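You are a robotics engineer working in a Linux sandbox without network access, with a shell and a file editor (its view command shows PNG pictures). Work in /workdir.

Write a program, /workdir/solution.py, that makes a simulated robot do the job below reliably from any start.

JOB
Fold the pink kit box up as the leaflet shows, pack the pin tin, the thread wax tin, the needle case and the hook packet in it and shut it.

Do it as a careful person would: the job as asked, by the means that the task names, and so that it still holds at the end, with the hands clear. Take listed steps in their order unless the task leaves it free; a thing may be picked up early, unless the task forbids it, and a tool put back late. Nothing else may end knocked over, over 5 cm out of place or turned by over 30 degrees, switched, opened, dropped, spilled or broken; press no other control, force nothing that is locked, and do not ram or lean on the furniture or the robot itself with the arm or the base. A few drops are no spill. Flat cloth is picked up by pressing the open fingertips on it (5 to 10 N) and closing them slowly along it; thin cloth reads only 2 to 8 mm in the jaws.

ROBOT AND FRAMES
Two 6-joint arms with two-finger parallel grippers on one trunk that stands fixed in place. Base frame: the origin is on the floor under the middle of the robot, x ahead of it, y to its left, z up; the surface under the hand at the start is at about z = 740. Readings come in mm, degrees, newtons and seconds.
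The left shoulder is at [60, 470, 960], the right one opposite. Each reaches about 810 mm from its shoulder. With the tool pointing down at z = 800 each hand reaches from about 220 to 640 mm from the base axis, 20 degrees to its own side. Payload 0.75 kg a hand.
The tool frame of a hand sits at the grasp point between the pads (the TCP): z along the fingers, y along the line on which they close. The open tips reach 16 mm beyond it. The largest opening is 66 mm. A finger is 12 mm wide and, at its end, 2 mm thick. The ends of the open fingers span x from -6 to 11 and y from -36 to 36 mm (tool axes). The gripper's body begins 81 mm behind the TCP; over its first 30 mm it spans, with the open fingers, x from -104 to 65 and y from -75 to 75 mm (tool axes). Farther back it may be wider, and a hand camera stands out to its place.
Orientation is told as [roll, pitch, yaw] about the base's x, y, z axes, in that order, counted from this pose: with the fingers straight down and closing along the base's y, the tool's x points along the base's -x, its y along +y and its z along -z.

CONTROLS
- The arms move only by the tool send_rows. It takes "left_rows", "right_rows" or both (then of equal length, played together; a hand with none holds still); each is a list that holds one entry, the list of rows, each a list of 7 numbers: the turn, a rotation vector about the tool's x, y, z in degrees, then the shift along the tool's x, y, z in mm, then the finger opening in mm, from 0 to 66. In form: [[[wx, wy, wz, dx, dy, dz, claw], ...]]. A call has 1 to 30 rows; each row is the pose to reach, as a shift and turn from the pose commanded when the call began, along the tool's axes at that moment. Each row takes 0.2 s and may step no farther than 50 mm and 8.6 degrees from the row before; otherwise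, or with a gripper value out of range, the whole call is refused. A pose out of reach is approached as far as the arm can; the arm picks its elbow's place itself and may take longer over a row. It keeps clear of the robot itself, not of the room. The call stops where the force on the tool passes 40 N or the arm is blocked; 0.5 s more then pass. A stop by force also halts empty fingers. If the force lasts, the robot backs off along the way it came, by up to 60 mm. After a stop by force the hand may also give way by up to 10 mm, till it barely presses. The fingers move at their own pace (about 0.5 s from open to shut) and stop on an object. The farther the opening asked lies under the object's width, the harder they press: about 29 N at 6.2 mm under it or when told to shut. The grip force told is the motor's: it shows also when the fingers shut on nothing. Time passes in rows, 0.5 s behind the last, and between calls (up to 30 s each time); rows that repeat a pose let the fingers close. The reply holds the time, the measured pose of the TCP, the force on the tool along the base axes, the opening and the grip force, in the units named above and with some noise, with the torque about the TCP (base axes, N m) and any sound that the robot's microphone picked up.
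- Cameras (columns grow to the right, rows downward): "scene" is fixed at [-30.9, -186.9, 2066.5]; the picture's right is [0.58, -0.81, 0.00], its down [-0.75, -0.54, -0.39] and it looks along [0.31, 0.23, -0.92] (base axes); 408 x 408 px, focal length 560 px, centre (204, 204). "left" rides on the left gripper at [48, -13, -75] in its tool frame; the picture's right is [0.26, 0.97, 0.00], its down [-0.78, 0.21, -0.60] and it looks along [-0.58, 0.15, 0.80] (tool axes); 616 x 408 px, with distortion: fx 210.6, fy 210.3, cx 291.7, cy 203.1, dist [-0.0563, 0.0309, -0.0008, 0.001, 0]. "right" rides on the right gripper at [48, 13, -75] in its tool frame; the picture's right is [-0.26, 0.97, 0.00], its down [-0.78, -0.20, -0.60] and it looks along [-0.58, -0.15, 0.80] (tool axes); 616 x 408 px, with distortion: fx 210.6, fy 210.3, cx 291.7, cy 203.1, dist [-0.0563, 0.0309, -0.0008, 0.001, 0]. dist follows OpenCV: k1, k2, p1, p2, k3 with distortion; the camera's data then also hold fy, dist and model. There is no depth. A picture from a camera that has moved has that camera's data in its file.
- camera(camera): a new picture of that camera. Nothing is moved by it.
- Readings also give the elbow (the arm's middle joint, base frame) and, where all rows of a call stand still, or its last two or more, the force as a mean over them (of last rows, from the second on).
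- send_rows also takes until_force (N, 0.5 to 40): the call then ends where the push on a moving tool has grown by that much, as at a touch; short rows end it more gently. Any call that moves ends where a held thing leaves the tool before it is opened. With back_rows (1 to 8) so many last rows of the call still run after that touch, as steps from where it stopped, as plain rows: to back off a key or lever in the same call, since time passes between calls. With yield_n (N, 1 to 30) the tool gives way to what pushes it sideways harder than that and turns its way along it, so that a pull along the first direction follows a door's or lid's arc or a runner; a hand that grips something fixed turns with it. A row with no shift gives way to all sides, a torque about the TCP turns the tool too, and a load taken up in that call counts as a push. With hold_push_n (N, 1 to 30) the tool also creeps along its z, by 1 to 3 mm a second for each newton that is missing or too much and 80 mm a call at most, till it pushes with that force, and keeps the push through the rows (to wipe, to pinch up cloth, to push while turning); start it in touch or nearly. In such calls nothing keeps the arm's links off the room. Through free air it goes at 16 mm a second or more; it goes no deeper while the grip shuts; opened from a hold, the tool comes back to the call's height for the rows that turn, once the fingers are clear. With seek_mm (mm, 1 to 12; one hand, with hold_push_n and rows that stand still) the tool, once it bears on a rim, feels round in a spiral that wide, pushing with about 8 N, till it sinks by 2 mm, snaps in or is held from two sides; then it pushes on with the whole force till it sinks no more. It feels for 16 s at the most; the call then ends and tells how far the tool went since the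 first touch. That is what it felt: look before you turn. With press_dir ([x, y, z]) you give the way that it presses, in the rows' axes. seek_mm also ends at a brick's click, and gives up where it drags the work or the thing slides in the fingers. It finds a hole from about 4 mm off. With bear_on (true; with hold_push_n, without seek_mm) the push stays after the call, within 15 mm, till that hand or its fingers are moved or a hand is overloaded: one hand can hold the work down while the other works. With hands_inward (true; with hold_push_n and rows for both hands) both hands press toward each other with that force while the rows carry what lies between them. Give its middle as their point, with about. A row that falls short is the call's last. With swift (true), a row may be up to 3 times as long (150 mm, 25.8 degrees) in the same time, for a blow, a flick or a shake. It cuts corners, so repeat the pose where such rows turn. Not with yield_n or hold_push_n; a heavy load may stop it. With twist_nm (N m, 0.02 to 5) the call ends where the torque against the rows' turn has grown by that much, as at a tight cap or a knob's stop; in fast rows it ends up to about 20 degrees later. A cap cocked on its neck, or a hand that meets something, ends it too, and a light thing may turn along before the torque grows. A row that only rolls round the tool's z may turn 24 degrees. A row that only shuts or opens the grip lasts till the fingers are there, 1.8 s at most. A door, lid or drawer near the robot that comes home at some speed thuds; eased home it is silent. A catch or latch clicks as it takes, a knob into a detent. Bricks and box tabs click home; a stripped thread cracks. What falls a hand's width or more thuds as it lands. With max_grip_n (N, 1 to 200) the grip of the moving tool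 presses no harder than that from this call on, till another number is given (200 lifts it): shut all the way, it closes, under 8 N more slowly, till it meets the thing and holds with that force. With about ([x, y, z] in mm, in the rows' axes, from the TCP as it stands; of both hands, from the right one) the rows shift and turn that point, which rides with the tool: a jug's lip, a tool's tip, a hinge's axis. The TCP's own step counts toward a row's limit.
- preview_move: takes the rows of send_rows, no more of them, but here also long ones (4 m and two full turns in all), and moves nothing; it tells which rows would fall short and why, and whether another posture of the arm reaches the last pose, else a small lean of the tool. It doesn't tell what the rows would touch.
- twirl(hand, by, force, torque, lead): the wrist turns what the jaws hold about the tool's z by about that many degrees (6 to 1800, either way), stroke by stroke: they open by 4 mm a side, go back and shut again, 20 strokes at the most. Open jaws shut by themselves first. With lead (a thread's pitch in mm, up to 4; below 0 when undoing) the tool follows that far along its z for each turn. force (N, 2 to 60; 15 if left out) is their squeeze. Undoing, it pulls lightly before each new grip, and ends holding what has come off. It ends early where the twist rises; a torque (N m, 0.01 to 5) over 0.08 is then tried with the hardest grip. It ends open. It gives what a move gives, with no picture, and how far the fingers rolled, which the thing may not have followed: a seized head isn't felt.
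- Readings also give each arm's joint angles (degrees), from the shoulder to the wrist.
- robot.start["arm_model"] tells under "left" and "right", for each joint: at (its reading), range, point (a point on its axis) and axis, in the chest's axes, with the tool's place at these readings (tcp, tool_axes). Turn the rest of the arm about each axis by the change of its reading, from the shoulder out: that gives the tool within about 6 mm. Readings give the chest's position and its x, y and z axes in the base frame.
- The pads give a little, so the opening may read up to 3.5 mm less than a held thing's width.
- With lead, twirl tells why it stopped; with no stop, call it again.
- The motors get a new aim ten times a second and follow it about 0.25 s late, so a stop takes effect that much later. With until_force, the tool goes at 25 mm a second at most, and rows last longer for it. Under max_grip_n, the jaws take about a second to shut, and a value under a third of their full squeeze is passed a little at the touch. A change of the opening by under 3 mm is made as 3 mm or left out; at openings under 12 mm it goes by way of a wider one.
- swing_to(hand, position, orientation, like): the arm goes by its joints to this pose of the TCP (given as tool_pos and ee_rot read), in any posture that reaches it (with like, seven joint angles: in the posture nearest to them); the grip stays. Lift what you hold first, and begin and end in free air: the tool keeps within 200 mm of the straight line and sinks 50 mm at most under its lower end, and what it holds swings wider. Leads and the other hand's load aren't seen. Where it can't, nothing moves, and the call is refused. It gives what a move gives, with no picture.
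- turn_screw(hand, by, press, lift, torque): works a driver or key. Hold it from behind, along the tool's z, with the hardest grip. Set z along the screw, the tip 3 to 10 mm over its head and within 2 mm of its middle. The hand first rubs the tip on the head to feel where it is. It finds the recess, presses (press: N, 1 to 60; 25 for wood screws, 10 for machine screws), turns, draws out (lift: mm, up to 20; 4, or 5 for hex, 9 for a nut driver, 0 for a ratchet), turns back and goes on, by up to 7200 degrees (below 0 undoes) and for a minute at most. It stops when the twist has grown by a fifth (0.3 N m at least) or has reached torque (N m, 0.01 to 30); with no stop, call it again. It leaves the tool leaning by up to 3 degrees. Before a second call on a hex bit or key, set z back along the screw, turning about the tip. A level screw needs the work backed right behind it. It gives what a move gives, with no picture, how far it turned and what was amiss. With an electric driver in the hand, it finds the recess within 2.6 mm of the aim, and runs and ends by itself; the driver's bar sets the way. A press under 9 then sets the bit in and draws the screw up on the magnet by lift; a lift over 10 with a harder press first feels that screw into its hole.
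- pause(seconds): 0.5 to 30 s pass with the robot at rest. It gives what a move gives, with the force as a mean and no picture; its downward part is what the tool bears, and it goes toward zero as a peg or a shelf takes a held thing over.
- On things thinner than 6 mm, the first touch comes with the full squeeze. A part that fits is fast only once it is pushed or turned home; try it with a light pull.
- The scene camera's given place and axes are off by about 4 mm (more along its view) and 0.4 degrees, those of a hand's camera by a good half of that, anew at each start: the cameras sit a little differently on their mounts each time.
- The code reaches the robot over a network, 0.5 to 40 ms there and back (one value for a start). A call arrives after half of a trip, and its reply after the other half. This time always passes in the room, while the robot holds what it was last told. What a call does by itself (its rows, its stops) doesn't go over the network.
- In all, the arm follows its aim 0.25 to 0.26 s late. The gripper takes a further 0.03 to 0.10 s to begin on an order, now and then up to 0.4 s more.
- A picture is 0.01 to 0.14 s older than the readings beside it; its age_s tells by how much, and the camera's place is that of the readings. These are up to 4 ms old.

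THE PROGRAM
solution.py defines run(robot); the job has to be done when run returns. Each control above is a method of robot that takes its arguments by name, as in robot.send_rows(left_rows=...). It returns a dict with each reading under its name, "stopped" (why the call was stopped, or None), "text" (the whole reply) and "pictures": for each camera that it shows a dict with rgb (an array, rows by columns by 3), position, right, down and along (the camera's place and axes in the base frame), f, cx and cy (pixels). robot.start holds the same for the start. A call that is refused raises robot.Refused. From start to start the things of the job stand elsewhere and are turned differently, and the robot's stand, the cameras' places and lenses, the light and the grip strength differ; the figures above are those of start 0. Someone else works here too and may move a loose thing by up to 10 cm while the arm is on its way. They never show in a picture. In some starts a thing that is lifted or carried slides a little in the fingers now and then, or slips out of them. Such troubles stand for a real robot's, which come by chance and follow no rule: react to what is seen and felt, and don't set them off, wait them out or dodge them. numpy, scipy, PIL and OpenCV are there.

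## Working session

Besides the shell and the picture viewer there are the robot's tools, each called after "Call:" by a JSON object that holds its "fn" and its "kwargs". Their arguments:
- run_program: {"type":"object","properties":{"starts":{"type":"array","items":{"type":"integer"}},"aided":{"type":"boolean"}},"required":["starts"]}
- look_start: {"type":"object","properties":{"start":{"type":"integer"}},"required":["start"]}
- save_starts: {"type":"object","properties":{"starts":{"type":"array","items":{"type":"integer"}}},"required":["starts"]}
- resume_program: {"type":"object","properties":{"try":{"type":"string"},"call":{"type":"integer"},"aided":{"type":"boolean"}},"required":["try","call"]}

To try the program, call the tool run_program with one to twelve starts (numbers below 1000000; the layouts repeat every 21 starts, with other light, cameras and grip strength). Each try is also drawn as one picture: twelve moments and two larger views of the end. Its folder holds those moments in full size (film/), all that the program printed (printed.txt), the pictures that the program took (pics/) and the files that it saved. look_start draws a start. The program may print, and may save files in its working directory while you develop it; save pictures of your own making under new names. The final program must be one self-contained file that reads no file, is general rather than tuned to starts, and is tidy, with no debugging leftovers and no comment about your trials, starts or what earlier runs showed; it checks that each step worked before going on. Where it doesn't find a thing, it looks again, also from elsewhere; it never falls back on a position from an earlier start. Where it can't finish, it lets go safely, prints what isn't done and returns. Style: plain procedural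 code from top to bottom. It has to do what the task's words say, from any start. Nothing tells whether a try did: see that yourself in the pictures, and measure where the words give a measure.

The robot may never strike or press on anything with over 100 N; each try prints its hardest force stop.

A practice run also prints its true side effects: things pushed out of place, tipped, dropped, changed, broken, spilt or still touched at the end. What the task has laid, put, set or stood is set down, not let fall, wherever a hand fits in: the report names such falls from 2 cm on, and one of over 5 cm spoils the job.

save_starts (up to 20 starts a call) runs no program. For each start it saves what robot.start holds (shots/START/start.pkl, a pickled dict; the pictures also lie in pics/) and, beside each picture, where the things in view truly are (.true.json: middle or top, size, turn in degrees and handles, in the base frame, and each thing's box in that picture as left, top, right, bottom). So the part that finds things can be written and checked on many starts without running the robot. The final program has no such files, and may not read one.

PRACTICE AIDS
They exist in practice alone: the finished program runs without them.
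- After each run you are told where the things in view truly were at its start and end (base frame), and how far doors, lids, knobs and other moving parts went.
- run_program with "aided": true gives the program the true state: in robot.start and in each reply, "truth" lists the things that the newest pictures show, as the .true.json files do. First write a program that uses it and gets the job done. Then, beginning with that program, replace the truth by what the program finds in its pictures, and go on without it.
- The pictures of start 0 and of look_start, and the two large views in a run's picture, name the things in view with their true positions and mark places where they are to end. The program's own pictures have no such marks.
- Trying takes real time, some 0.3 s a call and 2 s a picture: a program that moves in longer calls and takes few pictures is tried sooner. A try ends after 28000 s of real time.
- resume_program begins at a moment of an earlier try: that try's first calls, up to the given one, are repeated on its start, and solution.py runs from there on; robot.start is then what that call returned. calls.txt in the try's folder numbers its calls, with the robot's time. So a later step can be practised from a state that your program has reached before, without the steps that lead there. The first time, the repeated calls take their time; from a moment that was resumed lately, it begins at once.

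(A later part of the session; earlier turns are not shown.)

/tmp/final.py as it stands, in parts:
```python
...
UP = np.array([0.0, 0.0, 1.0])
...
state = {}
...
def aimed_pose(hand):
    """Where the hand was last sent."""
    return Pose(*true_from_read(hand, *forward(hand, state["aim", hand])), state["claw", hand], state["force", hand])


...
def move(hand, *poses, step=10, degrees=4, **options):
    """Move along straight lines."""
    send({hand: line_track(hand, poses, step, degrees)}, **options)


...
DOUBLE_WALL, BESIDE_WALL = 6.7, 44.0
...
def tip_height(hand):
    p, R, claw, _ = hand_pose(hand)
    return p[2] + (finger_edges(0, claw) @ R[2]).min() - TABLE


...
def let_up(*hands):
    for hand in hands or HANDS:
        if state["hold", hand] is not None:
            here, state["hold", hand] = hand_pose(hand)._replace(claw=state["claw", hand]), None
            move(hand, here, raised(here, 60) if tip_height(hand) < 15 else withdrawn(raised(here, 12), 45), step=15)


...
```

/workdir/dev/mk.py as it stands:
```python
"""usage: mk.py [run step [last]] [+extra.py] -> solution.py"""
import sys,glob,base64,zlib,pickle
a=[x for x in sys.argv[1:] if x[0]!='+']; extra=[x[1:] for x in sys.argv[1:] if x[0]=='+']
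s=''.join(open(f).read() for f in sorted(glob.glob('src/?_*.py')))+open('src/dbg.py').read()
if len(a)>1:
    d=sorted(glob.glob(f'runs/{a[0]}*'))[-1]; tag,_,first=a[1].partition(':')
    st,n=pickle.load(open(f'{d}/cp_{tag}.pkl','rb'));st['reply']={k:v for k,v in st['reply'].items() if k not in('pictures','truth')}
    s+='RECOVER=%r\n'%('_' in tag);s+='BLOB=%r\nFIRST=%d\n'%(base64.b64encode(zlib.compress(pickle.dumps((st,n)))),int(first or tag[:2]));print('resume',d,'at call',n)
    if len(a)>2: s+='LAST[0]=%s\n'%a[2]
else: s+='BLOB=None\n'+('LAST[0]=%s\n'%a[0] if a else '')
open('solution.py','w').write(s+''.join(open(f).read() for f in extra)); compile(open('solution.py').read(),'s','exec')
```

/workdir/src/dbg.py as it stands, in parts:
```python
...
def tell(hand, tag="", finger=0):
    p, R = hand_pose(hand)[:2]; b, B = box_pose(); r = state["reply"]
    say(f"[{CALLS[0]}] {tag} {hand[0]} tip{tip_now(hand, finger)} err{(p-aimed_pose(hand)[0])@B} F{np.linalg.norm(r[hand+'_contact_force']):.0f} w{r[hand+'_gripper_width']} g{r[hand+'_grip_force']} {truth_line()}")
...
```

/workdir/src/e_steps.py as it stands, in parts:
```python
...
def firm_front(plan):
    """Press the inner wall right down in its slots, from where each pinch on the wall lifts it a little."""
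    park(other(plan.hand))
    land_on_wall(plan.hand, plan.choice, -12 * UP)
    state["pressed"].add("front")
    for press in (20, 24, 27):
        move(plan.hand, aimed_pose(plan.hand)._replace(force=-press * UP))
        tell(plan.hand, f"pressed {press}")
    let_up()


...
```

```bash
cd /workdir && sed -n 1,170p src/c_motion.py && cat src/h_run.py && cat dev/lock.sh dev/mis.sh dev/seg.sh
```

```text
# ---------------------------------------------------------------- moving
# The joints are springs with friction: each is led by its friction's width in the way it is going,
# and aimed beyond its place by as much as makes the fingertips push with the force that is wanted.

FRICTION = vec(0.12, 0.88, 0.38, 0.2, 0.27, 0.2)
STIFFNESS = vec(145, 210, 320, 35, 80, 8)
Pose = namedtuple("Pose", "p R claw force", defaults=(np.zeros(3),))


def begin(robot):
    state.clear()
    state["robot"], state["reply"], state["clicks"], state["inset"], state["pressed"] = robot, robot.start, 0, 0, set()
    for hand in HANDS:
        restart_command(hand)
        state["claw", hand] = float(np.clip(robot.start[hand + "_gripper_width"], 0, 66))
    begin_estimate(robot.start)


def read_joints(hand):
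    return inverse(hand, *read_pose(state["reply"], hand))


def restart_command(hand):
    state["command", hand] = read_pose(state["reply"], hand)
    state["aim", hand], state["force", hand] = read_joints(hand), np.zeros(3)
    state["lead", hand], state["bias", hand], state["hold", hand] = np.zeros(6), np.zeros(6), None
    state["strained", hand] = False


def hand_pose(hand):
    """Where the hand truly is."""
    return Pose(*true_from_read(hand, *read_pose(state["reply"], hand)), state["reply"][hand + "_gripper_width"])


def aimed_pose(hand):
    """Where the hand was last sent."""
    return Pose(*true_from_read(hand, *forward(hand, state["aim", hand])), state["claw", hand], state["force", hand])


def height_over_aim(hand):
    return hand_pose(hand).p[2] - aimed_pose(hand).p[2]


def joints_for(hand, pose):
    """The joint readings at which the hand truly has this pose."""
    q = inverse(hand, pose.p, pose.R)
    return q - joint_error(hand, q - joint_error(hand, q, state["mean"]), state["mean"])


def give(hand, q, force):
    """By how many degrees each joint gives while the fingertips push with this force."""
    if not force.any():
        return np.zeros(6)
    tips = [p + R @ TIP for p, R in (forward(hand, q + step) for step in np.vstack([np.zeros(6), np.eye(6) / 100]))]
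    return np.degrees(np.degrees((tips[1:] - tips[0]) @ force / 10) / STIFFNESS)


def between(a, b, step, degrees):
    """Evenly spaced poses from a (left out) to b."""
    swing = rotvec(a.R.T @ b.R)
    n = int(np.ceil(max(1e-6, np.linalg.norm(b.p - a.p) / step, np.linalg.norm(swing) / degrees,
                        np.linalg.norm(b.force - a.force) / 4)))
    return [Pose(a.p + (b.p - a.p) * k, a.R @ turn(swing * k), a.claw + (b.claw - a.claw) * k,
                 a.force + (b.force - a.force) * k) for k in np.arange(1, n + 1) / n]


def send(tracks, **options):
    """Play tracks of (joint readings, opening, force) for one hand or both."""
    rows = {hand: [Pose(*state["command", hand], state["claw", hand])] for hand in tracks}
    last = {hand: state["aim", hand] + give(hand, state["aim", hand], state["force", hand]) for hand in tracks}
    for k in range(max(map(len, tracks.values()))):
        steps = {}
        for hand, track in tracks.items():
            q, claw, force = track[min(k, len(track) - 1)]
            state["aim", hand], state["claw", hand], state["force", hand] = q, float(np.clip(claw, 0, 66)), force
            state["strained", hand] |= force.any()
            q = q + give(hand, q, force)
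            state["lead", hand], last[hand] = np.clip(state["lead", hand] + 12 * (q - last[hand]), -FRICTION, FRICTION), q
            target = Pose(*forward(hand, q + state["lead", hand] - state["bias", hand]), state["claw", hand])
            steps[hand] = between(rows[hand][-1], target, 48, 8.4)
        for hand, poses in steps.items():
            rows[hand] += poses + poses[-1:] * (max(map(len, steps.values())) - len(poses))
    for hand in tracks:
        reset(SLOT[hand, "play"], 0, PLAY)
    play({hand: rows[hand][1:] for hand in tracks}, options)


def play(rows, options):
    """Send rows of read poses; card that merely slides out from between open fingers does not end the move."""
    while any(rows.values()):
        arguments, done = {}, 30
        for hand in rows:
            (p, R), part = state["command", hand], rows[hand][:done]
            arguments[hand + "_rows"] = [[np.r_[rotvec(R.T @ row.R), (row.p - p) @ R, np.clip(row.claw, 0, 66)].tolist()
                                          for row in part]]
            state["command", hand] = part[-1][:2]
        reply = state["reply"] = state["robot"].send_rows(**arguments, **options)
        state["clicks"] += "".join(re.findall(r"heard.*", reply["text"])).count("click")
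        slid = re.search(r"row (\d+).*left the tool", reply["stopped"] or "")
        short = re.search(r"out of reach.*?row (\d+)", reply["text"])
        if slid and len(rows) == 1 and part[int(slid[1]) - 1].claw > 3:
            done = int(slid[1])
            state["command", hand] = read_pose(reply, hand)
            rows[hand][done:done] = between(Pose(*state["command", hand], part[done - 1].claw), part[done - 1], 48, 8.4)
        elif reply["stopped"] or short:
            for hand in {*rows, *re.findall(r"(left|right) hand", reply["stopped"] or "")}:
                restart_command(hand)
                state["strained", hand] = True
                if not reply["stopped"]:
                    state["command", hand] = rows[hand][int(short[1]) - 1][:2]
            raise Mishap(reply["stopped"] or "the arm fell short")
        rows = {hand: rows[hand][done:] for hand in rows}


def renew_command(hand):
    """Rows count from the arm's last command, which may creep under strain: state it anew, in free air."""
    p, R = state["command", hand]
    orientation = Rotation.from_matrix(R @ np.diag([-1.0, 1.0, -1.0])).as_euler("xyz", degrees=True)
    with suppress(state["robot"].Refused):
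        state["reply"] = state["robot"].swing_to(hand=hand, position=p.tolist(), orientation=orientation.tolist(),
                                                 like=state["reply"][hand + "_joint angles"])
        state["strained", hand] = False


def line_track(hand, poses, step, degrees=4):
    last, track = aimed_pose(hand), []
    for pose in poses:
        track += [(joints_for(hand, at), at.claw, at.force) for at in between(last, pose, step, degrees)]
        last = pose
    return track


def move(hand, *poses, step=10, degrees=4, **options):
    """Move along straight lines."""
    send({hand: line_track(hand, poses, step, degrees)}, **options)


def glide(hand, *poses):
    """Move along straight lines through free air, and learn by how much the arm ends off its aim."""
    move(hand, *poses)
    state["bias", hand] += 0.8 * (read_joints(hand) - state["aim", hand])


def joint_path(hand, poses):
    """Poses along a way that is straight in the joints between the given ones."""
    path = []
    for a, b in zip(poses, poses[1:]):
        q0, q1 = inverse(hand, a.p, a.R), inverse(hand, b.p, b.R)
        rough = [forward(hand, q0 + (q1 - q0) * k / 6) for k in range(7)]
        n = 1 + int(sum(max(np.linalg.norm(v[0] - u[0]) / 30, np.linalg.norm(rotvec(u[1].T @ v[1])) / 7)
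                        for u, v in zip(rough, rough[1:])))
        path += [Pose(*forward(hand, q0 + (q1 - q0) * k), a.claw + (b.claw - a.claw) * k) for k in np.arange(1, n + 1) / n]
    return path


def swing(hand, *poses):
    """Move through free air, ending gently."""
    path = joint_path(hand, [aimed_pose(hand), *poses])
    path[-1:] = between(([aimed_pose(hand)] + path)[-2], path[-1], 10, 3)
    send({hand: [(joints_for(hand, pose), pose.claw, pose.force) for pose in path]})
    state["bias", hand] += 0.5 * (read_joints(hand) - state["aim", hand])


def set_claw(hand, claw, limit=200):
    send({hand: [(state["aim", hand], claw, state["force", hand])] * 2}, max_grip_n=limit)


def take_view(camera):


# ---------------------------------------------------------------- finding things again

def views_around():
    """Views of the table: from the scene camera, then from the hands at one place after another."""
    park()
    for camera in ("scene", *HANDS):
        yield take_view(camera)
    for x, y in ((330, 230), (340, 70), (450, 330), (450, 150)):
        for hand in HANDS:
            travel(hand, Pose(vec(x, y * SIDE[hand], 930), leaning(0, 0, 0), 66))
            yield take_view(hand)
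            park(hand)


def seek(*names):
    missing = list(names)
    for view in views_around():
        missing = [name for name in missing if not find_things(view, name)]
        if not missing:
            return
    raise Trouble(f"the {missing[0]} is nowhere to be seen")


def seek_box(yaws):
    if not any(find_box(view, yaws) for view in views_around()):
        raise Trouble("the box is nowhere to be seen")
    box_was_touched()


def get_bearings(start):
    """Find the box and the notions, and learn the arms' errors by looking at the blank from several postures."""
    known = {hand: fit_fingers(hand, start["pictures"][hand], state["claw", hand]) for hand in HANDS}
    for hand in HANDS:
        swing(hand, parked(hand))
    seek_box(range(0, 360, 6))
    for hand in HANDS:
        for x, y, z, spin, lean, toward in VIEWPOINTS:
            s, away = SIDE[hand], (box_pose()[0] + 60 * box_pose()[1][:, 1] - shoulder(hand)) * [1, 1, 0]
            over = shoulder(hand) * [1, 1, 0] + unit(away) * min(np.linalg.norm(away), 505)
            try:
                travel(hand, Pose(over + vec(x, s * y, TABLE + z), leaning(s * spin, lean, s * toward), 66))
                view = look(hand)
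                known[hand] = known[hand] or fit_fingers(hand, view["picture"], 66)
            except Mishap:
                say("MISHAP in bearings")
                seek_box(range(0, 360, 6))
        park(hand)
    say("fingers", known)
    seek(*THINGS)


VIEWPOINTS = ((0, 0, 160, 0, 10, 180), (0, -40, 110, -70, 30, -90), (40, 0, 100, -120, 12, 180),
              (-20, -40, 110, 30, 35, -40), (0, 20, 80, -60, 0, 0))


def free_hands():
    """Let go of whatever is pressed or pinched, and take both hands out of the way."""
    let_up()
    for hand in HANDS:
        here = hand_pose(hand)
        if here.p[2] < TABLE + 110:
            move(hand, here._replace(claw=state["claw", hand]))
            set_claw(hand, min(66, here.claw + 20))
            move(hand, withdrawn(aimed_pose(hand), 45), step=15)
    park()


def recover(worked):
    """After a mishap, find out anew where the box and the notions are, and how the creases that were worked stand."""
    free_hands()
    for name in worked:
        expect(name, angle(name), 15)
    seek_box(box_place()[2] + np.arange(-40, 41, 4))
    find_things(take_view("scene"), *(name for name in THINGS if name not in state["packed"]))
    missing = [name for name in NOTIONS if name not in {*state["things"], *state["packed"]}]
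    if missing:
        seek(*missing)


# ---------------------------------------------------------------- the job
# Each step has a usual place (x, y, yaw) of the box where both hands have room for it:
# one for a blank that lay with its lid to the left, and one for the right.

PLACES = {
    "near side": ((425, -125, 10), (432, -65, 172)),
    "far side": ((352, -155, -16), (380, -115, 170)),
    "ears": ((365, -200, 3), (352, -15, 186)),
    "front": ((388, -119, -26), (390, -36, 168)),
    "lock": ((388, -119, -26), (397, 45, 203)),
    "back": ((358, -92, -37), (368, 30, 205)),
    "wings": ((300, -20, -90), (300, -20, -90)),
    "lid": ((370, 35, -120), (370, 35, -120))}
Step = namedtuple("Step", "what place plan action done worked after", defaults=[(), ()])
ATTEMPTS = 5


def move_box(goal):
    """Bring the box as far toward a goal as there is room; by a wall if one stands already."""
    grips = wall_grips() if state["clicks"] else [grip for s in (-1, 1) if angle(("side", s)) > 60 for grip in side_grips(s)]
    way = way_to(goal)
    let_up()
    for share in (1, 0.5, 0.3):
        near = way[round(share * (len(way) - 1))]
        plan = plan_slide(grips, near) if grips else plan_drag(near)
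        if room_of(plan) > 3:
            break
    (slide_box if grips else drag_blank)(chosen(plan), near)


def roomy_place(step):
    """A step's usual place, or else one near it where the hands have more room; that room comes first."""
    here = box_place()

    def rated(goal):
        state["mean"][PLACE] = goal = clear_of_things(goal)
        room = min(room_of(step.plan()), 3 * room_for_card(goal))
        state["mean"][PLACE] = here
        return room, goal

    found = rated(step.place or here)
    for reach in (1, 2, 1, 3):
        if found[0] < 8:
            shifts = reach * np.vstack([np.eye(3), -np.eye(3)]) * [15, 18, 7]
            found = max([found] + [rated(found[1] + shift) for shift in shifts], key=lambda entry: entry[0])
            say("search", found)
    return found


def make_room(step):
    """Move the box to where the hands have room for a step, and plan that."""
    room, goal = roomy_place(step)
    for _ in range(5):
        plan = step.plan() if box_is_at(goal) else None
        if room_of(plan) > min(5, room - 3):
            return chosen(plan)
        move_box(goal)
    return chosen(step.plan())


def job_steps(right):
    near, label = 1 if right else -1, {-1: "left", 1: "right"}
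    front, places = ["front", "rim", "inner"], {name: pair[right] for name, pair in PLACES.items()}

    def fold(what, place, name, plan, action, least, *after):
        return Step(what, places[place], lambda: plan(name), lambda found: action(name, found), lambda: angle(name) > least,
                    [name], after)

    def stow(name):
        return Step(f"pack the {name}", places["lid"], lambda: plan_packing(name), lambda _: pack(name),
                    lambda: is_packed(name))

    ears = [fold(f"fold the {label[s]} {ear} in", "ears", (ear, s), plan_ear, fold_ear, 0.52 * EAR_BENDS[ear])
            for ear, s in (("front ear", -near), ("front ear", near), ("back ear", near), ("back ear", -near))]
    top = Step("bend the wall top over", places["front"], plan_top_bend, bend_top,
               lambda: roll_now() > 45 and angle("front") + roll_now() > 84, front)
    lock = Step("click the inner wall down", places["lock"], plan_lock, lock_front,
                lambda: state["clicks"] and roll_now() > 160, front + [("side", -1), ("side", 1)], [top])
    back = Step("fold the back wall up", places["back"], lambda: plan_tipping(front_grips(), TIPPED), raise_back,
                lambda: tray_tilt() > 27 and angle("lid") < 20, ["back", "lid"], ears[2:])
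    firm = Step("press the inner wall home", None, plan_firming, firm_front, lambda: "front" in state["pressed"])
    return [
        fold(f"fold the {label[near]} side up", "near side", ("side", near), plan_side, fold_side, 70),
        fold(f"fold the {label[-near]} side up", "far side", ("side", -near), plan_side, fold_side, 70),
        *ears,
        Step("raise the front wall", places["front"], plan_front_lift, lift_front, lambda: angle("front") > 25, front),
        top,
        lock,
        firm,
        back,
        fold("fold the lid's flap in", "back", "flap", plan_lid_fold, fold_on_lid, 62, back),
        *(fold(f"fold the lid's {label[s]} wing in", "wings", ("wing", s), plan_lid_fold, fold_on_lid, 88, back) for s in (-1, 1)),
        Step("set the tray down", None, lambda: plan_tipping(wall_grips(), 0), lower_tray, lambda: state["base"] == "floor", ["back"]),
        firm._replace(place=places["lid"]),
        *map(stow, NOTIONS),
        Step("shut the lid", places["lid"], plan_swing, shut_lid, lambda: "lid" in state["pressed"] and lid_swing() > AJAR,
             ["back", "lid", "flap"])]


def carry_out(step):
    """Try a step until it is seen to be done; a step that it builds on is mended first."""
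    reason = "it does not hold"
    for attempt in range(ATTEMPTS):
        say("=====", step.what, attempt); checkpoint(step.what, attempt)
        try:
            if attempt:
                recover(step.worked)
            if not step.done():
                for earlier in step.after:
                    if not earlier.done():
                        carry_out(earlier)
                step.action(make_room(step))
            if step.done():
                return
        except Mishap as mishap:
            reason = mishap
            say("MISHAP", mishap); peek("scene")
    raise Trouble(reason)


def run(robot):
    begin(robot)
    left_to_do = ["the whole job"]
    try:
        get_bearings(robot.start)
        steps = job_steps(lid_to_the_right())
        for k, step in enumerate(steps):
            left_to_do = [later.what for later in steps[k:]]
            carry_out(step)
        print("The box is folded, packed and shut.")
    except (Trouble, Mishap, robot.Refused) as trouble:
        print(f"Stopped: {trouble}. Not done: {'; '.join(left_to_do)}.")
    for _ in range(ATTEMPTS):
        with suppress(Mishap, robot.Refused):
            return free_hands()
    print("The hands could not be cleared.")
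#!/bin/bash
for d in runs/$1_start*; do echo "## $d"; awk '/^=====/{on=index($0,"click the inner")} on' $d/dbg.txt | grep -E "PLAN.* l[0-9]+$|landed|pressed|upright|heard|MISHAP|=====" | sed -E 's/ (ssi|fea|bea|back)[-+]?=[-0-9]+//g; s/front=/f/g; s/rim=/r/g; s/inner=/i/g; s/\. / /g; s/\([-0-9,]+(t[0-9]+)?\)/\1/; s/err\[[^]]*\]//; s/ w0.0 g[0-9.]+//; s/^ *\[[0-9]+\] //; s/===== click the inner wall down/#/' | cut -c1-70 | head -${2:-14} | tr '\n' '|' | sed 's/tip//g; s/upright/up/g; s/pressed/pr/g; s/  */ /g'; echo; done
#!/bin/bash
for d in runs/$1_start*; do echo "## $d"; awk '/^=====/{step=$0; sub(/ [0-9]$/,"",step)} /^MISHAP|^STOP/||(/^KNOCK/&&step!~/side up|raise the front/){print substr(step,7,32) " :: " substr($0,1,100)}' $d/dbg.txt | uniq -c | cut -c6-; done
#!/bin/bash
# seg.sh run pattern [from] [n]
awk -v p="$2" '/^=====/{on=index($0,p)} on' runs/$1/dbg.txt | grep -v "^CP" | sed -E 's/ (ssi|fea|bea)[-+]=(89|90|91)//g; s/front=/f/g; s/rim=/r/g; s/inner=/i/g; s/\. / /g' | cut -c1-${W:-190} | tail -n +${3:-1} | head -${4:-60}
```

```bash
cd /workdir && cat src/dbg.py | head -120; for s in 12 19 20 22 23 26; do echo "## $s"; W=170 dev/seg.sh 076_start$s "press the inner wall home" 1 40 | grep -E "=====|landed|bears|pressed|PLAN|MISHAP"; done
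```

```text
import pickle, time, copy, warnings
warnings.simplefilter("ignore")
np.set_printoptions(precision=1, suppress=True, linewidth=200)
OUT = open("dbg.txt", "w")
def say(*a): print(" ".join(" ".join(map(str, a)).split()).replace("[ ", "[").replace(" ]", "]"), file=OUT, flush=True)
CALLS = [0]
TRACE = []; SEEN = {}; WATCH = []
TRUTH = {}
QUIET = []
TN = {"floor": "", "front": " front wall", "rim": " wall top", "inner": " inner wall", "back": " back wall", "lid": " lid", "flap": " lid flap"}
for s_, n_ in ((-1, " left"), (1, " right")):
    TN.update({("side", s_): n_ + " side", ("front ear", s_): n_ + " front ear", ("back ear", s_): n_ + " back ear", ("wing", s_): n_ + " lid wing"})
def short(n): return n if isinstance(n, str) else n[0][0] + n[0].split()[-1][0:2] + "-+"[n[1] > 0]
class Spy:
    def __init__(s, r): s.r = r; s.start = r.start; s.Refused = r.Refused; s.note(r.start)
    def note(s, r):
        if r.get("truth"):
            TRUTH.clear(); TRUTH.update({t["name"]: t for t in r["truth"]})
    def __getattr__(s, n):
        def f(**k):
            CALLS[0] += 1
            r = getattr(s.r, n)(**k); s.note(r)
            extra = [l for l in r["text"].split("\n") if not l.startswith(("time_s", "left_", "right_", "chest", "left joints", "right joints", "taken", "stops so far"))]
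            for t in r.get("truth") or []:
                if "now" in t:
                    old = SEEN.get(t["name"], t["now"]); SEEN[t["name"]] = t["now"]
                    if abs(t["now"] - old) > 6 and any("pink kit box" + TN[q] == t["name"] for q in WATCH): say(f"KNOCK [{CALLS[0]}] {t['name'][13:]} {old} -> {t['now']}")
            if CALLS[0] in TRACE: state["reply"] = r; [tell(h, "trace " + n) for h in HANDS[:1]]
            if extra: say("  [%d]" % CALLS[0], " | ".join(extra))
            return r
        return f
def truth_line():
    b = TRUTH.get("pink kit box")
    return (f"({b['centre'][0]:.0f},{b['centre'][1]:.0f},{b['centre'][2]-740:.0f},{b['yaw']:.0f}" + (f",t{b['tilt']}) " if b['tilt'] else ") ") if b else "") + " ".join(f"{short(n)}={TRUTH['pink kit box' + TN[n]]['now']:.0f}" for n in NAMES[1:] if n not in QUIET and "pink kit box" + TN[n] in TRUTH and abs(TRUTH['pink kit box' + TN[n]]['now']) > .5)
def est_line():
    return f"{state['mean'][SLOT['box']][[0,1,5]]} " + " ".join(f"{short(n)}={angle(n):.0f}" for n in NAMES[1:] if n not in QUIET and abs(angle(n)) > .5)
def tip_now(h, finger):
    p, R, w, _ = hand_pose(h); b, B = box_pose()
    return np.r_[((p + R @ fingertip(finger, w) - b) @ B)[:2], (finger_edges(finger, w) @ R[2]).min() + p[2] - 740]
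def tell(hand, tag="", finger=0):
    p, R = hand_pose(hand)[:2]; b, B = box_pose(); r = state["reply"]
    say(f"[{CALLS[0]}] {tag} {hand[0]} tip{tip_now(hand, finger)} err{(p-aimed_pose(hand)[0])@B} F{np.linalg.norm(r[hand+'_contact_force']):.0f} w{r[hand+'_gripper_width']} g{r[hand+'_grip_force']} {truth_line()}")
def cheat():
    state["mean"][SLOT["creases"][1:]] = [TRUTH["pink kit box" + TN[n]]["now"] if "pink kit box" + TN[n] in TRUTH else angle(n) for n in NAMES[1:]]
def plan_line(p):
    np.set_printoptions(precision=1, suppress=True, linewidth=200, legacy="1.25")
    h='' if p.hold is None else ' hold '+str(p.hold) if not isinstance(p.hold, Pose) else ' hold %s l%.0f'%((p.hold.p+p.hold.R@TIP)[:2].round().astype(int),np.degrees(np.arccos(-p.hold.R[2,2])))
    c = p.choice
    if isinstance(c, Pose): c = '%s l%.0f'%((c.p+c.R@TIP)[:2].round().astype(int),np.degrees(np.arccos(-c.R[2,2])))
    elif isinstance(c[0], Edge): c = (c[0].spot, *c[1:])
    return 'PLAN %.0f/%.0f %s %s%s'%(p.worth,p.room,p.hand[0],c,h)
def project(view, X):
    o, C = camera_pose(view); Y = (np.atleast_2d(X) - o) @ C
    uv = cv2.projectPoints(Y, np.zeros(3), np.zeros(3), *lens(view["picture"]))[0].reshape(-1, 2)
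    uv[(Y[:, 2] < 5) | (abs(Y[:, :2] / Y[:, 2:]).max(1) > 2.2)] = -99
    return uv
def overlay(view, name):
    im = view["picture"]["rgb"][..., ::-1].copy(); b, B = box_pose(); o, C = camera_in_box(view, state["mean"])
    pts = np.vstack([model_edges(panel_frames(state["mean"][SLOT["creases"]]), o, C, view["picture"]["f"], c)[1][::1 + c] for c in (0, 1)])
    if len(pts):
        for u, v in project(view, pts @ B.T + b):
            if 0 <= u < im.shape[1] - 1 and 0 <= v < im.shape[0] - 1: im[int(round(v)), int(round(u))] = (0, 255, 255)
    cv2.putText(im, name, (4, 14), 0, .5, (255, 255, 0))
    cv2.imwrite(f"o_{CALLS[0]:03d}_{view['camera']}.png", im)
def peek(camera, tag=""):
    pic = state["robot"].camera(camera=camera)["pictures"][camera]
    im = pic["rgb"][..., ::-1].copy(); cv2.putText(im, f"{CALLS[0]} {tag}", (4, 14), 0, .5, (255, 255, 0))
    cv2.imwrite(f"o_{CALLS[0]:03d}_{camera}.png", im)
_look = look
LASTVIEW = [None]
_take_view = take_view
def take_view(camera): LASTVIEW[0] = _take_view(camera); return LASTVIEW[0]
CHEAT = [False]
def look(camera, *a, **k):
    pre = {k: copy.deepcopy(state[k]) for k in ("mean", "cov", "base", "things", ("mount", "left"), ("mount", "right"))}
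    try: v = _look(camera, *a, **k)
    except Mishap: overlay(LASTVIEW[0], "LOST"); raise
    finally:
        w = LASTVIEW[0]; pic = dict(w["picture"]); pic["rgb"] = cv2.imencode(".png", pic["rgb"])[1]
        pickle.dump((pre, camera, pic, w["read"], dict(TRUTH), STEP[0]), open(f"v_{CALLS[0]:03d}.pkl", "wb"))
    overlay(v, str(CALLS[0]))
    say(f"[{CALLS[0]}] look {camera} {v['fit'].share:.2f}/{len(v['edges'][0])} EST {est_line()}  TRUE {truth_line()}")
    if CHEAT[0]: cheat()
    return v
STEP = [0]
def checkpoint(name, attempt=0):
    tag = f"{STEP[0]:02d}" + (f"_{attempt}" if attempt else "") + "x" * (DEPTH[0] > 1) if " " in name else name
    pickle.dump(({k: tuple(v) if isinstance(v, Pose) else v for k, v in state.items() if k != "robot"}, CALLS[0]), open(f"cp_{tag}.pkl", "wb")); say(f"CP {tag} call {CALLS[0]} t={state['reply']['time_s']:.0f}")
def restore(robot, blob):
    import base64, zlib
    st, CALLS[0] = pickle.loads(zlib.decompress(base64.b64decode(blob))); state.clear(); state["base"] = "floor"; state["things"] = {}; state["clicks"] = 2; state.update({"pressed": set(), "packed": set(), "fallen": set(), "inset": 0, ("strained", "left"): True, ("strained", "right"): True}); state.update(st); state["robot"] = Spy(robot)
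    for h in HANDS: state["hold", h] = Pose(*state["hold", h]) if state.get(("hold", h)) else None
_carry_out = carry_out
def carry_out(step):
    QUIET[:] = [n for n in NAMES if n not in step.worked and not (step.worked and PANELS[step.worked[0]][0] == n)] if "inner" not in step.worked else [n for n in NAMES if n[0] in ("back ear", "wing") or n in ("flap",)]
    if "home" in step.what: QUIET[:] = [n for n in NAMES if n not in ("rim", "inner", "front")]
    if "click" in step.what: QUIET[:] = [n for n in NAMES if n[0] == "wing" or n in ("flap",)]
    if "shut" in step.what: QUIET[:] = [n for n in NAMES if n[0] in ("front ear",)]
    DEPTH[0] += 1
    WATCH[:] = [n for n in NAMES[1:] if n not in step.worked and not (n[0] == "side" and "ear" in step.what) and not (n[0] in ("side", "front ear") and "click" in step.what) and not (n[0] == "wing" and "shut" in step.what) and not (n == "rim" and "home" in step.what) and not (n == "inner" and "home" in step.what)]
    try: _carry_out(step)
    finally: DEPTH[0] -= 1
    if DEPTH[0]: return
    QUIET[:] = []; say("DONE", step.what, "EST", est_line(), "TRUE", truth_line()); STEP[0] += 1
    if STEP[0] == LAST[0]: checkpoint("next step"); raise Trouble("dev stop")
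LAST = [99]; DEPTH = [0]
_run = run
def run(robot):
    if BLOB is None: return _run(Spy(robot))
    restore(robot, BLOB); STEP[0] = FIRST
    try:
        if "right" not in state: state["right"] = False
        if RECOVER: recover(job_steps(state["right"])[FIRST].worked)
        for step in job_steps(state["right"])[FIRST:]: carry_out(step)
    except (Trouble, Mishap) as e: say("STOP", e); print("STOP", e)
    free_hands(); peek("scene")
_job_steps = job_steps
def job_steps(right): state["right"] = right; return _job_steps(right)
## 12
===== press the inner wall home 0
PLAN 25/25 r [0 -68] l0
[312] landed r tip[0.1 -69.1 50.8] err[0.3 -0.9 -1.9] F12 w0.0 g17.8 (379,-127,1,-26) f90 r87 i92
[313] bears r tip[0.4 -68.5 50.6] err[0.3 0.4 -0.2] F25 w0.0 g17.7 (379,-127,1,-26) f91 r88 i92
[314] pressed 20 r tip[0.4 -68.5 50.6] err[0.3 0.4 -0.2] F32 w0.0 g17.2 (379,-127,1,-26) f91 r89 i92
[315] pressed 24 r tip[0.5 -68.5 50.6] err[0.4 0.5 -0.2] F40 w0.0 g17.3 (379,-127,1,-26) f91 r89 i91
[316] pressed 27 r tip[0.5 -68.5 50.6] err[0.5 0.4 -0.2] F39 w0.0 g17.7 (379,-127,1,-26) f91 r89 i91
===== press the inner wall home 0
PLAN 25/25 l (('side', -1), ((-112, -25), array([1., 0.]), -1))
PLAN 25/25 l [0 -68] l0
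[451] landed l tip[-0.4 -68.3 52.2] err[-1 -0.3 -1.6] F14 w0.0 g17.3 (362,33,1,-120) f90 r81 i98
[452] bears l tip[-0.5 -68.1 52.1] err[-0.1 0.2 -0.1] F22 w0.0 g16.7 (362,33,1,-120) f91 r82 i98
[453] pressed 20 l tip[-0.5 -67.8 51.6] err[-0.1 0.4 -0.6] F26 w0.0 g17.3 (362,33,1,-120) f90 r87 i93
[454] pressed 24 l tip[-0.5 -67.8 51.6] err[-0.1 0.4 -0.6] F30 w0.0 g17.2 (362,33,1,-120) f90 r88 i92
[455] pressed 27 l tip[-0.5 -67.7 51.5] err[-0.2 0.5 -0.7] F38 w0.0 g17.2 (362,33,1,-120) f90 r89 i92
## 19
===== press the inner wall home 0
PLAN 25/25 r [0 -68] l0
[334] landed r tip[0.6 -69.6 50.5] err[0.6 -1.6 -2.1] F13 w0.0 g24.9 (389,-124,2,-26) f90 r90 i90
[335] bears r tip[0.7 -69.5 50.4] err[0.1 0.1 -0.1] F22 w0.0 g24.1 (389,-124,2,-26) f90 r90 i90
[336] pressed 20 r tip[0.8 -69.4 50.3] err[0.1 0.2 -0.2] F30 w0.0 g24.4 (389,-124,2,-26) f90 r90 i90
[337] pressed 24 r tip[0.9 -69.5 50.3] err[0.2 0.1 -0.2] F33 w0.0 g24.4 (389,-124,2,-26) f90 r90 i90
[338] pressed 27 r tip[0.9 -69.7 50.3] err[0.2 -0.1 -0.2] F35 w0.0 g24.6 (389,-124,2,-26) f90 r90 i90
===== press the inner wall home 0
PLAN 25/25 l (('side', -1), ((-112, -25), array([1., 0.]), -1))
PLAN 25/25 l [0 -68] l0
[473] landed l tip[0.4 -69.5 51.6] err[-0 -1.4 -1.5] F13 w0.0 g25.8 (372,36,1,-120) f90 r84 i95
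[474] bears l tip[0.6 -69.7 51.5] err[0.1 -0.2 -0.1] F18 w0.0 g25.8 (372,36,2,-120) f89 r84 i95
[475] pressed 20 l tip[0.7 -69.8 51.5] err[0.2 -0.2 -0.2] F24 w0.0 g26.5 (371,36,2,-120) f89 r84 i95
[476] pressed 24 l tip[0.6 -69.9 51.4] err[0.1 -0.3 -0.3] F27 w0.0 g25.6 (371,36,2,-120) f90 r85 i95
[477] pressed 27 l tip[0.6 -70 51.2] err[0.1 -0.4 -0.4] F30 w0.0 g25.7 (371,36,2,-120) f90 r87 i94
## 20
===== press the inner wall home 0
PLAN 25/25 r [0 -68] l0
[290] landed r tip[-0.3 -67.7 50.7] err[-0.4 0.4 -1.3] F17 w0.0 g25.8 (394,-115,1,-25) f90 r79 i100
[291] bears r tip[-0.4 -68 50.6] err[-0.1 -0.3 -0.1] F21 w0.0 g26.0 (394,-115,2,-25) f90 r79 i100
[292] pressed 20 r tip[-0.3 -68.3 50.4] err[-0 -0.6 -0.3] F26 w0.0 g25.7 (394,-115,2,-25) f90 r80 i100
[293] pressed 24 r tip[-0.1 -68.5 50.3] err[0.2 -0.8 -0.4] F28 w0.0 g26.0 (394,-115,2,-25) f90 r81 i99
[294] pressed 27 r tip[-0.1 -68.6 50.] err[0.2 -0.9 -0.7] F30 w0.0 g25.7 (394,-115,2,-25) f90 r83 i97
===== press the inner wall home 0
PLAN 25/25 l (('side', -1), ((-112, -25), array([1., 0.]), -1))
PLAN 25/25 l [0 -68] l0
[420] landed l tip[-0.6 -68.3 52.5] err[-1 -0.5 -0.4] F13 w0.0 g25.8 (374,34,1,-120) f90 r77 i102
[421] bears l tip[-0.6 -68.3 52.4] err[0.1 -0 -0.1] F21 w0.0 g25.0 (374,34,1,-120) f90 r77 i102
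[422] pressed 20 l tip[-0.6 -68.7 52.3] err[0.1 -0.5 -0.2] F26 w0.0 g25.5 (374,34,2,-120) f90 r78 i102
[423] pressed 24 l tip[-0.6 -68.7 52.1] err[0.1 -0.5 -0.4] F29 w0.0 g25.6 (374,34,2,-120) f90 r79 i100
[424] pressed 27 l tip[-0.7 -68.6 51.8] err[-0 -0.3 -0.7] F31 w0.0 g26.2 (374,34,2,-120) f90 r83 i98
## 22
===== press the inner wall home 0
PLAN 25/25 r [0 -68] l0
[270] landed r tip[-1.7 -67.4 51.6] err[-1.6 0 -0.7] F15 w0.0 g17.2 (384,-125,1,-28) f90 r80 i99
[271] bears r tip[-1.6 -67.4 51.6] err[0.1 -0 0.1] F21 w0.0 g17.5 (384,-125,1,-28) f91 r80 i99
[272] pressed 20 r tip[-1.6 -67.4 51.4] err[0.1 -0 -0.1] F26 w0.0 g16.9 (384,-125,1,-28) f90 r83 i98
[273] pressed 24 r tip[-1.6 -67.4 51.1] err[0.2 -0 -0.4] F28 w0.0 g17.5 (384,-125,1,-28) f90 r86 i95
[274] pressed 27 r tip[-1.6 -67.4 50.9] err[0.2 -0 -0.6] F31 w0.0 g17.0 (384,-125,2,-28) f90 r88 i92
===== press the inner wall home 0
PLAN 25/25 l (('side', -1), ((-112, -25), array([1., 0.]), -1))
PLAN 25/25 l [0 -68] l0
[410] landed l tip[-0.3 -68.5 51.7] err[-0.2 -0.7 -1.5] F16 w0.0 g17.0 (365,31,1,-121) f91 r81 i98
[411] bears l tip[-0.4 -68.6 51.6] err[-0.1 -0.1 -0.1] F21 w0.0 g16.8 (365,31,1,-121) f90 r82 i98
[412] pressed 20 l tip[-0.3 -68.5 51.3] err[0 0 -0.4] F26 w0.0 g17.4 (365,31,1,-121) f90 r84 i96
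[413] pressed 24 l tip[-0.3 -68.3 51.] err[-0 0.2 -0.7] F30 w0.0 g17.2 (365,31,1,-121) f90 r88 i93
[414] pressed 27 l tip[-0.4 -68.2 50.8] err[-0.1 0.3 -0.9] F33 w0.0 g17.5 (365,31,2,-121) f90 r89 i92
## 23
===== press the inner wall home 0
PLAN 25/25 l [0 -68] l0
[332] landed l tip[2.7 -69.4 51.6] err[1.5 -2 -1.5] F13 w0.0 g18.3 (390,43,2,-156) f90 r79 i100
[333] bears l tip[2.6 -69.1 51.5] err[-0.1 0.2 -0.1] F24 w0.0 g18.5 (390,43,2,-156) f90 r79 i100
[334] pressed 20 l tip[2.6 -69.2 51.6] err[-0.1 0.1 0.] F26 w0.0 g18.6 (390,43,2,-156) f90 r79 i100
[335] pressed 24 l tip[2.6 -69.2 51.5] err[-0.2 0 -0.1] F28 w0.0 g18.5 (390,43,2,-156) f90 r80 i100
[336] pressed 27 l tip[2.6 -69.3 51.3] err[-0.2 -0 -0.2] F30 w0.0 g18.0 (390,43,2,-156) f90 r82 i99
===== press the inner wall home 0
PLAN 25/25 l (('side', -1), ((-112, -25), array([1., 0.]), -1))
PLAN 25/25 l [0 -68] l0
[501] landed l tip[1.3 -68.3 52.5] err[1 -0.5 -1.] F15 w0.0 g17.6 (364,36,1,-120) f90 r74 i105
[502] bears l tip[1.3 -68.2 52.5] err[-0.1 0.1 -0.] F20 w0.0 g17.0 (364,36,1,-120) f90 r74 i105
[503] pressed 20 l tip[1.3 -68.1 52.3] err[-0.1 0.2 -0.2] F27 w0.0 g16.3 (364,36,1,-120) f90 r76 i104
[504] pressed 24 l tip[1.2 -68 52.] err[-0.2 0.3 -0.5] F29 w0.0 g16.8 (364,36,1,-120) f90 r80 i101
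[505] pressed 27 l tip[0.8 -67.9 51.3] err[-0.5 0.3 -1.2] F31 w0.0 g17.0 (364,36,2,-120) f90 r84 i96
## 26
===== press the inner wall home 0
PLAN 25/25 r [0 -68] l0
[318] landed r tip[0.7 -69 51.6] err[0.5 -0.9 -0.4] F13 w0.0 g23.3 (383,-128,1,-25) f90 r78 i101
[319] bears r tip[0.7 -68.9 51.5] err[0.1 0.1 -0.1] F18 w0.0 g23.1 (383,-128,1,-25) f90 r78 i101
[320] pressed 20 r tip[0.7 -68.7 51.4] err[0.1 0.3 -0.2] F24 w0.0 g22.9 (383,-128,2,-25) f90 r78 i101
[321] pressed 24 r tip[0.8 -68.8 51.3] err[0.1 0.2 -0.3] F26 w0.0 g23.7 (383,-128,2,-25) f90 r79 i101
[322] pressed 27 r tip[0.7 -68.9 51.1] err[0.1 0.1 -0.5] F30 w0.0 g23.7 (383,-128,2,-25) f90 r81 i99
===== press the inner wall home 0
PLAN 25/25 l (('side', -1), ((-112, -25), array([1., 0.]), -1))
PLAN 25/25 l [0 -68] l0
[457] landed l tip[-0.2 -68.4 52.7] err[-0.2 -0.6 -0.8] F13 w0.0 g23.9 (368,38,1,-120) f90 r75 i104
[458] bears l tip[-0.3 -68.5 52.6] err[-0 -0.1 -0.1] F20 w0.0 g23.5 (368,38,2,-120) f90 r75 i104
[459] pressed 20 l tip[-0.3 -68.3 52.2] err[-0 0.1 -0.5] F26 w0.0 g23.5 (368,38,2,-120) f90 r78 i102
[460] pressed 24 l tip[-0.3 -68.3 52.2] err[-0 0.1 -0.5] F29 w0.0 g23.5 (368,38,2,-120) f90 r79 i101
[461] pressed 27 l tip[-0.3 -68.3 52.] err[0 0 -0.7] F31 w0.0 g23.6 (368,38,2,-120) f90 r82 i99
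```

```bash
cd /workdir && python3 - <<'E'
p='src/e_steps.py'
s=open(p).read()
a='''    for press in (20, 24, 27):
        move(plan.hand, aimed_pose(plan.hand)._replace(force=-press * UP))
        tell(plan.hand, f"pressed {press}")
    let_up()
'''
b='''    for press in (20, *range(24, 40, 2)):
        move(plan.hand, aimed_pose(plan.hand)._replace(force=-press * UP))
        tell(plan.hand, f"pressed {press}")
        if np.linalg.norm(state["reply"][plan.hand + "_contact_force"]) > 35 or tip_height(plan.hand) < BESIDE_WALL:
            break
    let_up()
'''
assert a in s
open(p,'w').write(s.replace(a,b))
E
python3 dev/mk.py 076_start26 15 16
```

```text
resume runs/076_start26 at call 444
```

Call:
{"fn": "resume_program", "kwargs": {"try": "076_start26", "call": 444, "aided": true}}

```text
start 26: the program ran to its end; ended at 912 s after 24 calls; force stops 0; side effects: none; picture: runs/078_start26/film.png
truly, at the start (base frame, mm): pink kit box middle [356.0, -58.0, 741.0], turned 23.0 degrees; pin tin middle [505.0, 375.0, 757.0], turned -86.0 degrees; pink kit box inside top [355.0, -56.0, 743.0], turned 23.0 degrees; thread wax tin middle [511.0, 296.0, 757.0], turned -86.0 degrees; needle case middle [434.0, 330.0, 757.0], turned -82.0 degrees; hook packet middle [361.0, 324.0, 757.0], turned -91.0 degrees; pink kit box back wall middle [319.0, 31.0, 741.0], turned to -0.0 degrees (shut 90.0, open 0.0); pink kit box right side middle [467.0, -11.0, 741.0], turned to 0.0 degrees (shut 90.0, open 0.0); pink kit box right back ear middle [430.0, 76.0, 741.0], turned to 0.0 degrees (shut 90.0, open 0.0); pink kit box front wall middle [393.0, -146.0, 741.0], turned to -0.0 degrees (shut 90.0, open 0.0); pink kit box left side middle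 [245.0, -104.0, 741.0], turned to 0.0 degrees (shut 90.0, open 0.0); pink kit box left back ear middle [208.0, -16.0, 741.0], turned to 0.0 degrees (shut 90.0, open 0.0); pink kit box lid middle [284.0, 114.0, 741.0], turned to -0.0 degrees (shut 90.0, open 0.0); pink kit box wall top middle [403.0, -171.0, 741.0], turned to -0.0 degrees (shut 90.0, open 0.0); pink kit box right front ear middle [505.0, -101.0, 741.0], turned to -0.0 degrees (shut 90.0, open 0.0); pink kit box right lid wing middle [384.0, 159.0, 741.0], turned to 0.0 degrees (shut 90.0, open 0.0)
truly, at the end (base frame, mm): pink kit box middle [368.0, 38.0, 741.0], turned -120.0 degrees; pin tin middle [505.0, 375.0, 757.0], turned -86.0 degrees; pink kit box inside top [369.0, 37.0, 743.0], turned -120.0 degrees; thread wax tin middle [511.0, 296.0, 757.0], turned -86.0 degrees; needle case middle [434.0, 330.0, 757.0], turned -82.0 degrees; hook packet middle [361.0, 324.0, 757.0], turned -91.0 degrees; notions board middle [439.0, 330.0, 744.0], turned -86.0 degrees; pink kit box right lid wing middle [453.0, -116.0, 830.0], turned to 95.3 degrees (shut 90.0, open 0.0); pink kit box wall top middle [308.0, 72.0, 790.0], turned to 88.2 degrees (shut 90.0, open 0.0); pink kit box left side middle [416.0, 121.0, 766.0], turned to 91.5 degrees (shut 90.0, open 0.0); pink kit box front wall middle [306.0, 74.0, 766.0], turned to 89.4 degrees (shut 90.0, open 0.0); pink kit box inner wall middle [312.0, 70.0, 766.0], turned to 90.9 degrees (shut 90.0, open 0.0); pink kit box right side middle [319.0, -46.0, 766.0], turned to 89.3 degrees (shut 90.0, open 0.0); pink kit box right back ear middle [394.0, -58.0, 766.0], turned to 85.2 degrees (shut 90.0, open 0.0); pink kit box lid flap middle [546.0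, -65.0, 875.0], turned to 67.3 degrees (shut 90.0, open 0.0); pink kit box left back ear middle [462.0, 63.0, 765.0], turned to 87.9 degrees (shut 90.0, open 0.0)
truly, parts that move: pink kit box back wall turns from 90 (shut) to 0 (open) degrees: -0 at the start, -1.9 to 90.7 on the way, 39.5 at the end; pink kit box right side turns from 90 (shut) to 0 (open) degrees: 0 at the start, 0 to 136.2 on the way, 89.3 at the end; pink kit box right back ear turns from 90 (shut) to 0 (open) degrees: 0 at the start, -3.5 to 142.3 on the way, 85.2 at the end; pink kit box front wall turns from 90 (shut) to 0 (open) degrees: -0 at the start, -0.1 to 90.7 on the way, 89.4 at the end; pink kit box left side turns from 90 (shut) to 0 (open) degrees: 0 at the start, 0 to 142.3 on the way, 91.5 at the end; pink kit box left back ear turns from 90 (shut) to 0 (open) degrees: 0 at the start, -16.9 to 151.8 on the way, 87.9 at the end; pink kit box lid turns from 90 (shut) to 0 (open) degrees: -0 at the start, -0.2 to 2.2 on the way, -0 at the end; pink kit box wall top turns from 90 (shut) to 0 (open) degrees: -0 at the start, -0 to 89.6 on the way, 88.2 at the end
STOP dev stop
```

```bash
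cd /workdir && W=170 dev/seg.sh 078_start26 "press the inner wall home" 1 40 | grep -E "=====|landed|bears|pressed|PLAN|MISHAP|DONE" ; python3 dev/final.py; ls -la solution.py
```

```text
===== press the inner wall home 0
PLAN 25/25 l (('side', -1), ((-112, -25), array([1., 0.]), -1))
PLAN 25/25 l [0 -68] l0
[457] landed l tip[-1.1 -68.1 52.8] err[-1 -0.2 -0.4] F12 w0.0 g23.4 (368,38,1,-120) f90 r75 i104
[458] bears l tip[-1.2 -67.9 52.8] err[-0.1 0.2 0.] F20 w0.0 g23.1 (368,38,1,-120) f90 r75 i104
[459] pressed 20 l tip[-1.2 -68.2 52.] err[-0.1 -0.2 -0.8] F24 w0.0 g23.9 (368,38,2,-120) f90 r81 i99
[460] pressed 24 l tip[-1.2 -67.5 52.] err[-0.1 0.5 -0.8] F29 w0.0 g23.3 (368,38,2,-120) f90 r83 i97
[461] pressed 26 l tip[-1.2 -67.5 51.8] err[-0.1 0.5 -1.] F29 w0.0 g23.2 (368,38,2,-120) f90 r85 i96
[462] pressed 28 l tip[-1.2 -67.5 51.5] err[-0.1 0.5 -1.3] F30 w0.0 g23.7 (368,38,2,-120) f90 r87 i93
[463] pressed 30 l tip[-1.1 -67.9 51.1] err[-0 0.1 -1.7] F34 w0.0 g23.6 (368,38,2,-120) f90 r89 i91
[464] pressed 32 l tip[-1.1 -68.2 51.1] err[-0 -0.1 -1.7] F35 w0.0 g23.8 (368,38,2,-120) f90 r90 i91
DONE press the inner wall home EST [369 36.4 -120.2] f88 r86 i94 back=40 flap=67 ssi-=92 wwi-=96 bea+=84 wwi+=95 TRUE (368,38,1,-120) f89 r88 i91 back=40 ssi-=92 bea-=88 
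unused top: []
2244 lines; over 130: 12
-rw-r--r-- 1 agent agent 98742 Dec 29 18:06 solution.py
```

```bash
cd /workdir && cp -r src bak/src_078 && python3 dev/mk.py
```

```text
(no output)
```

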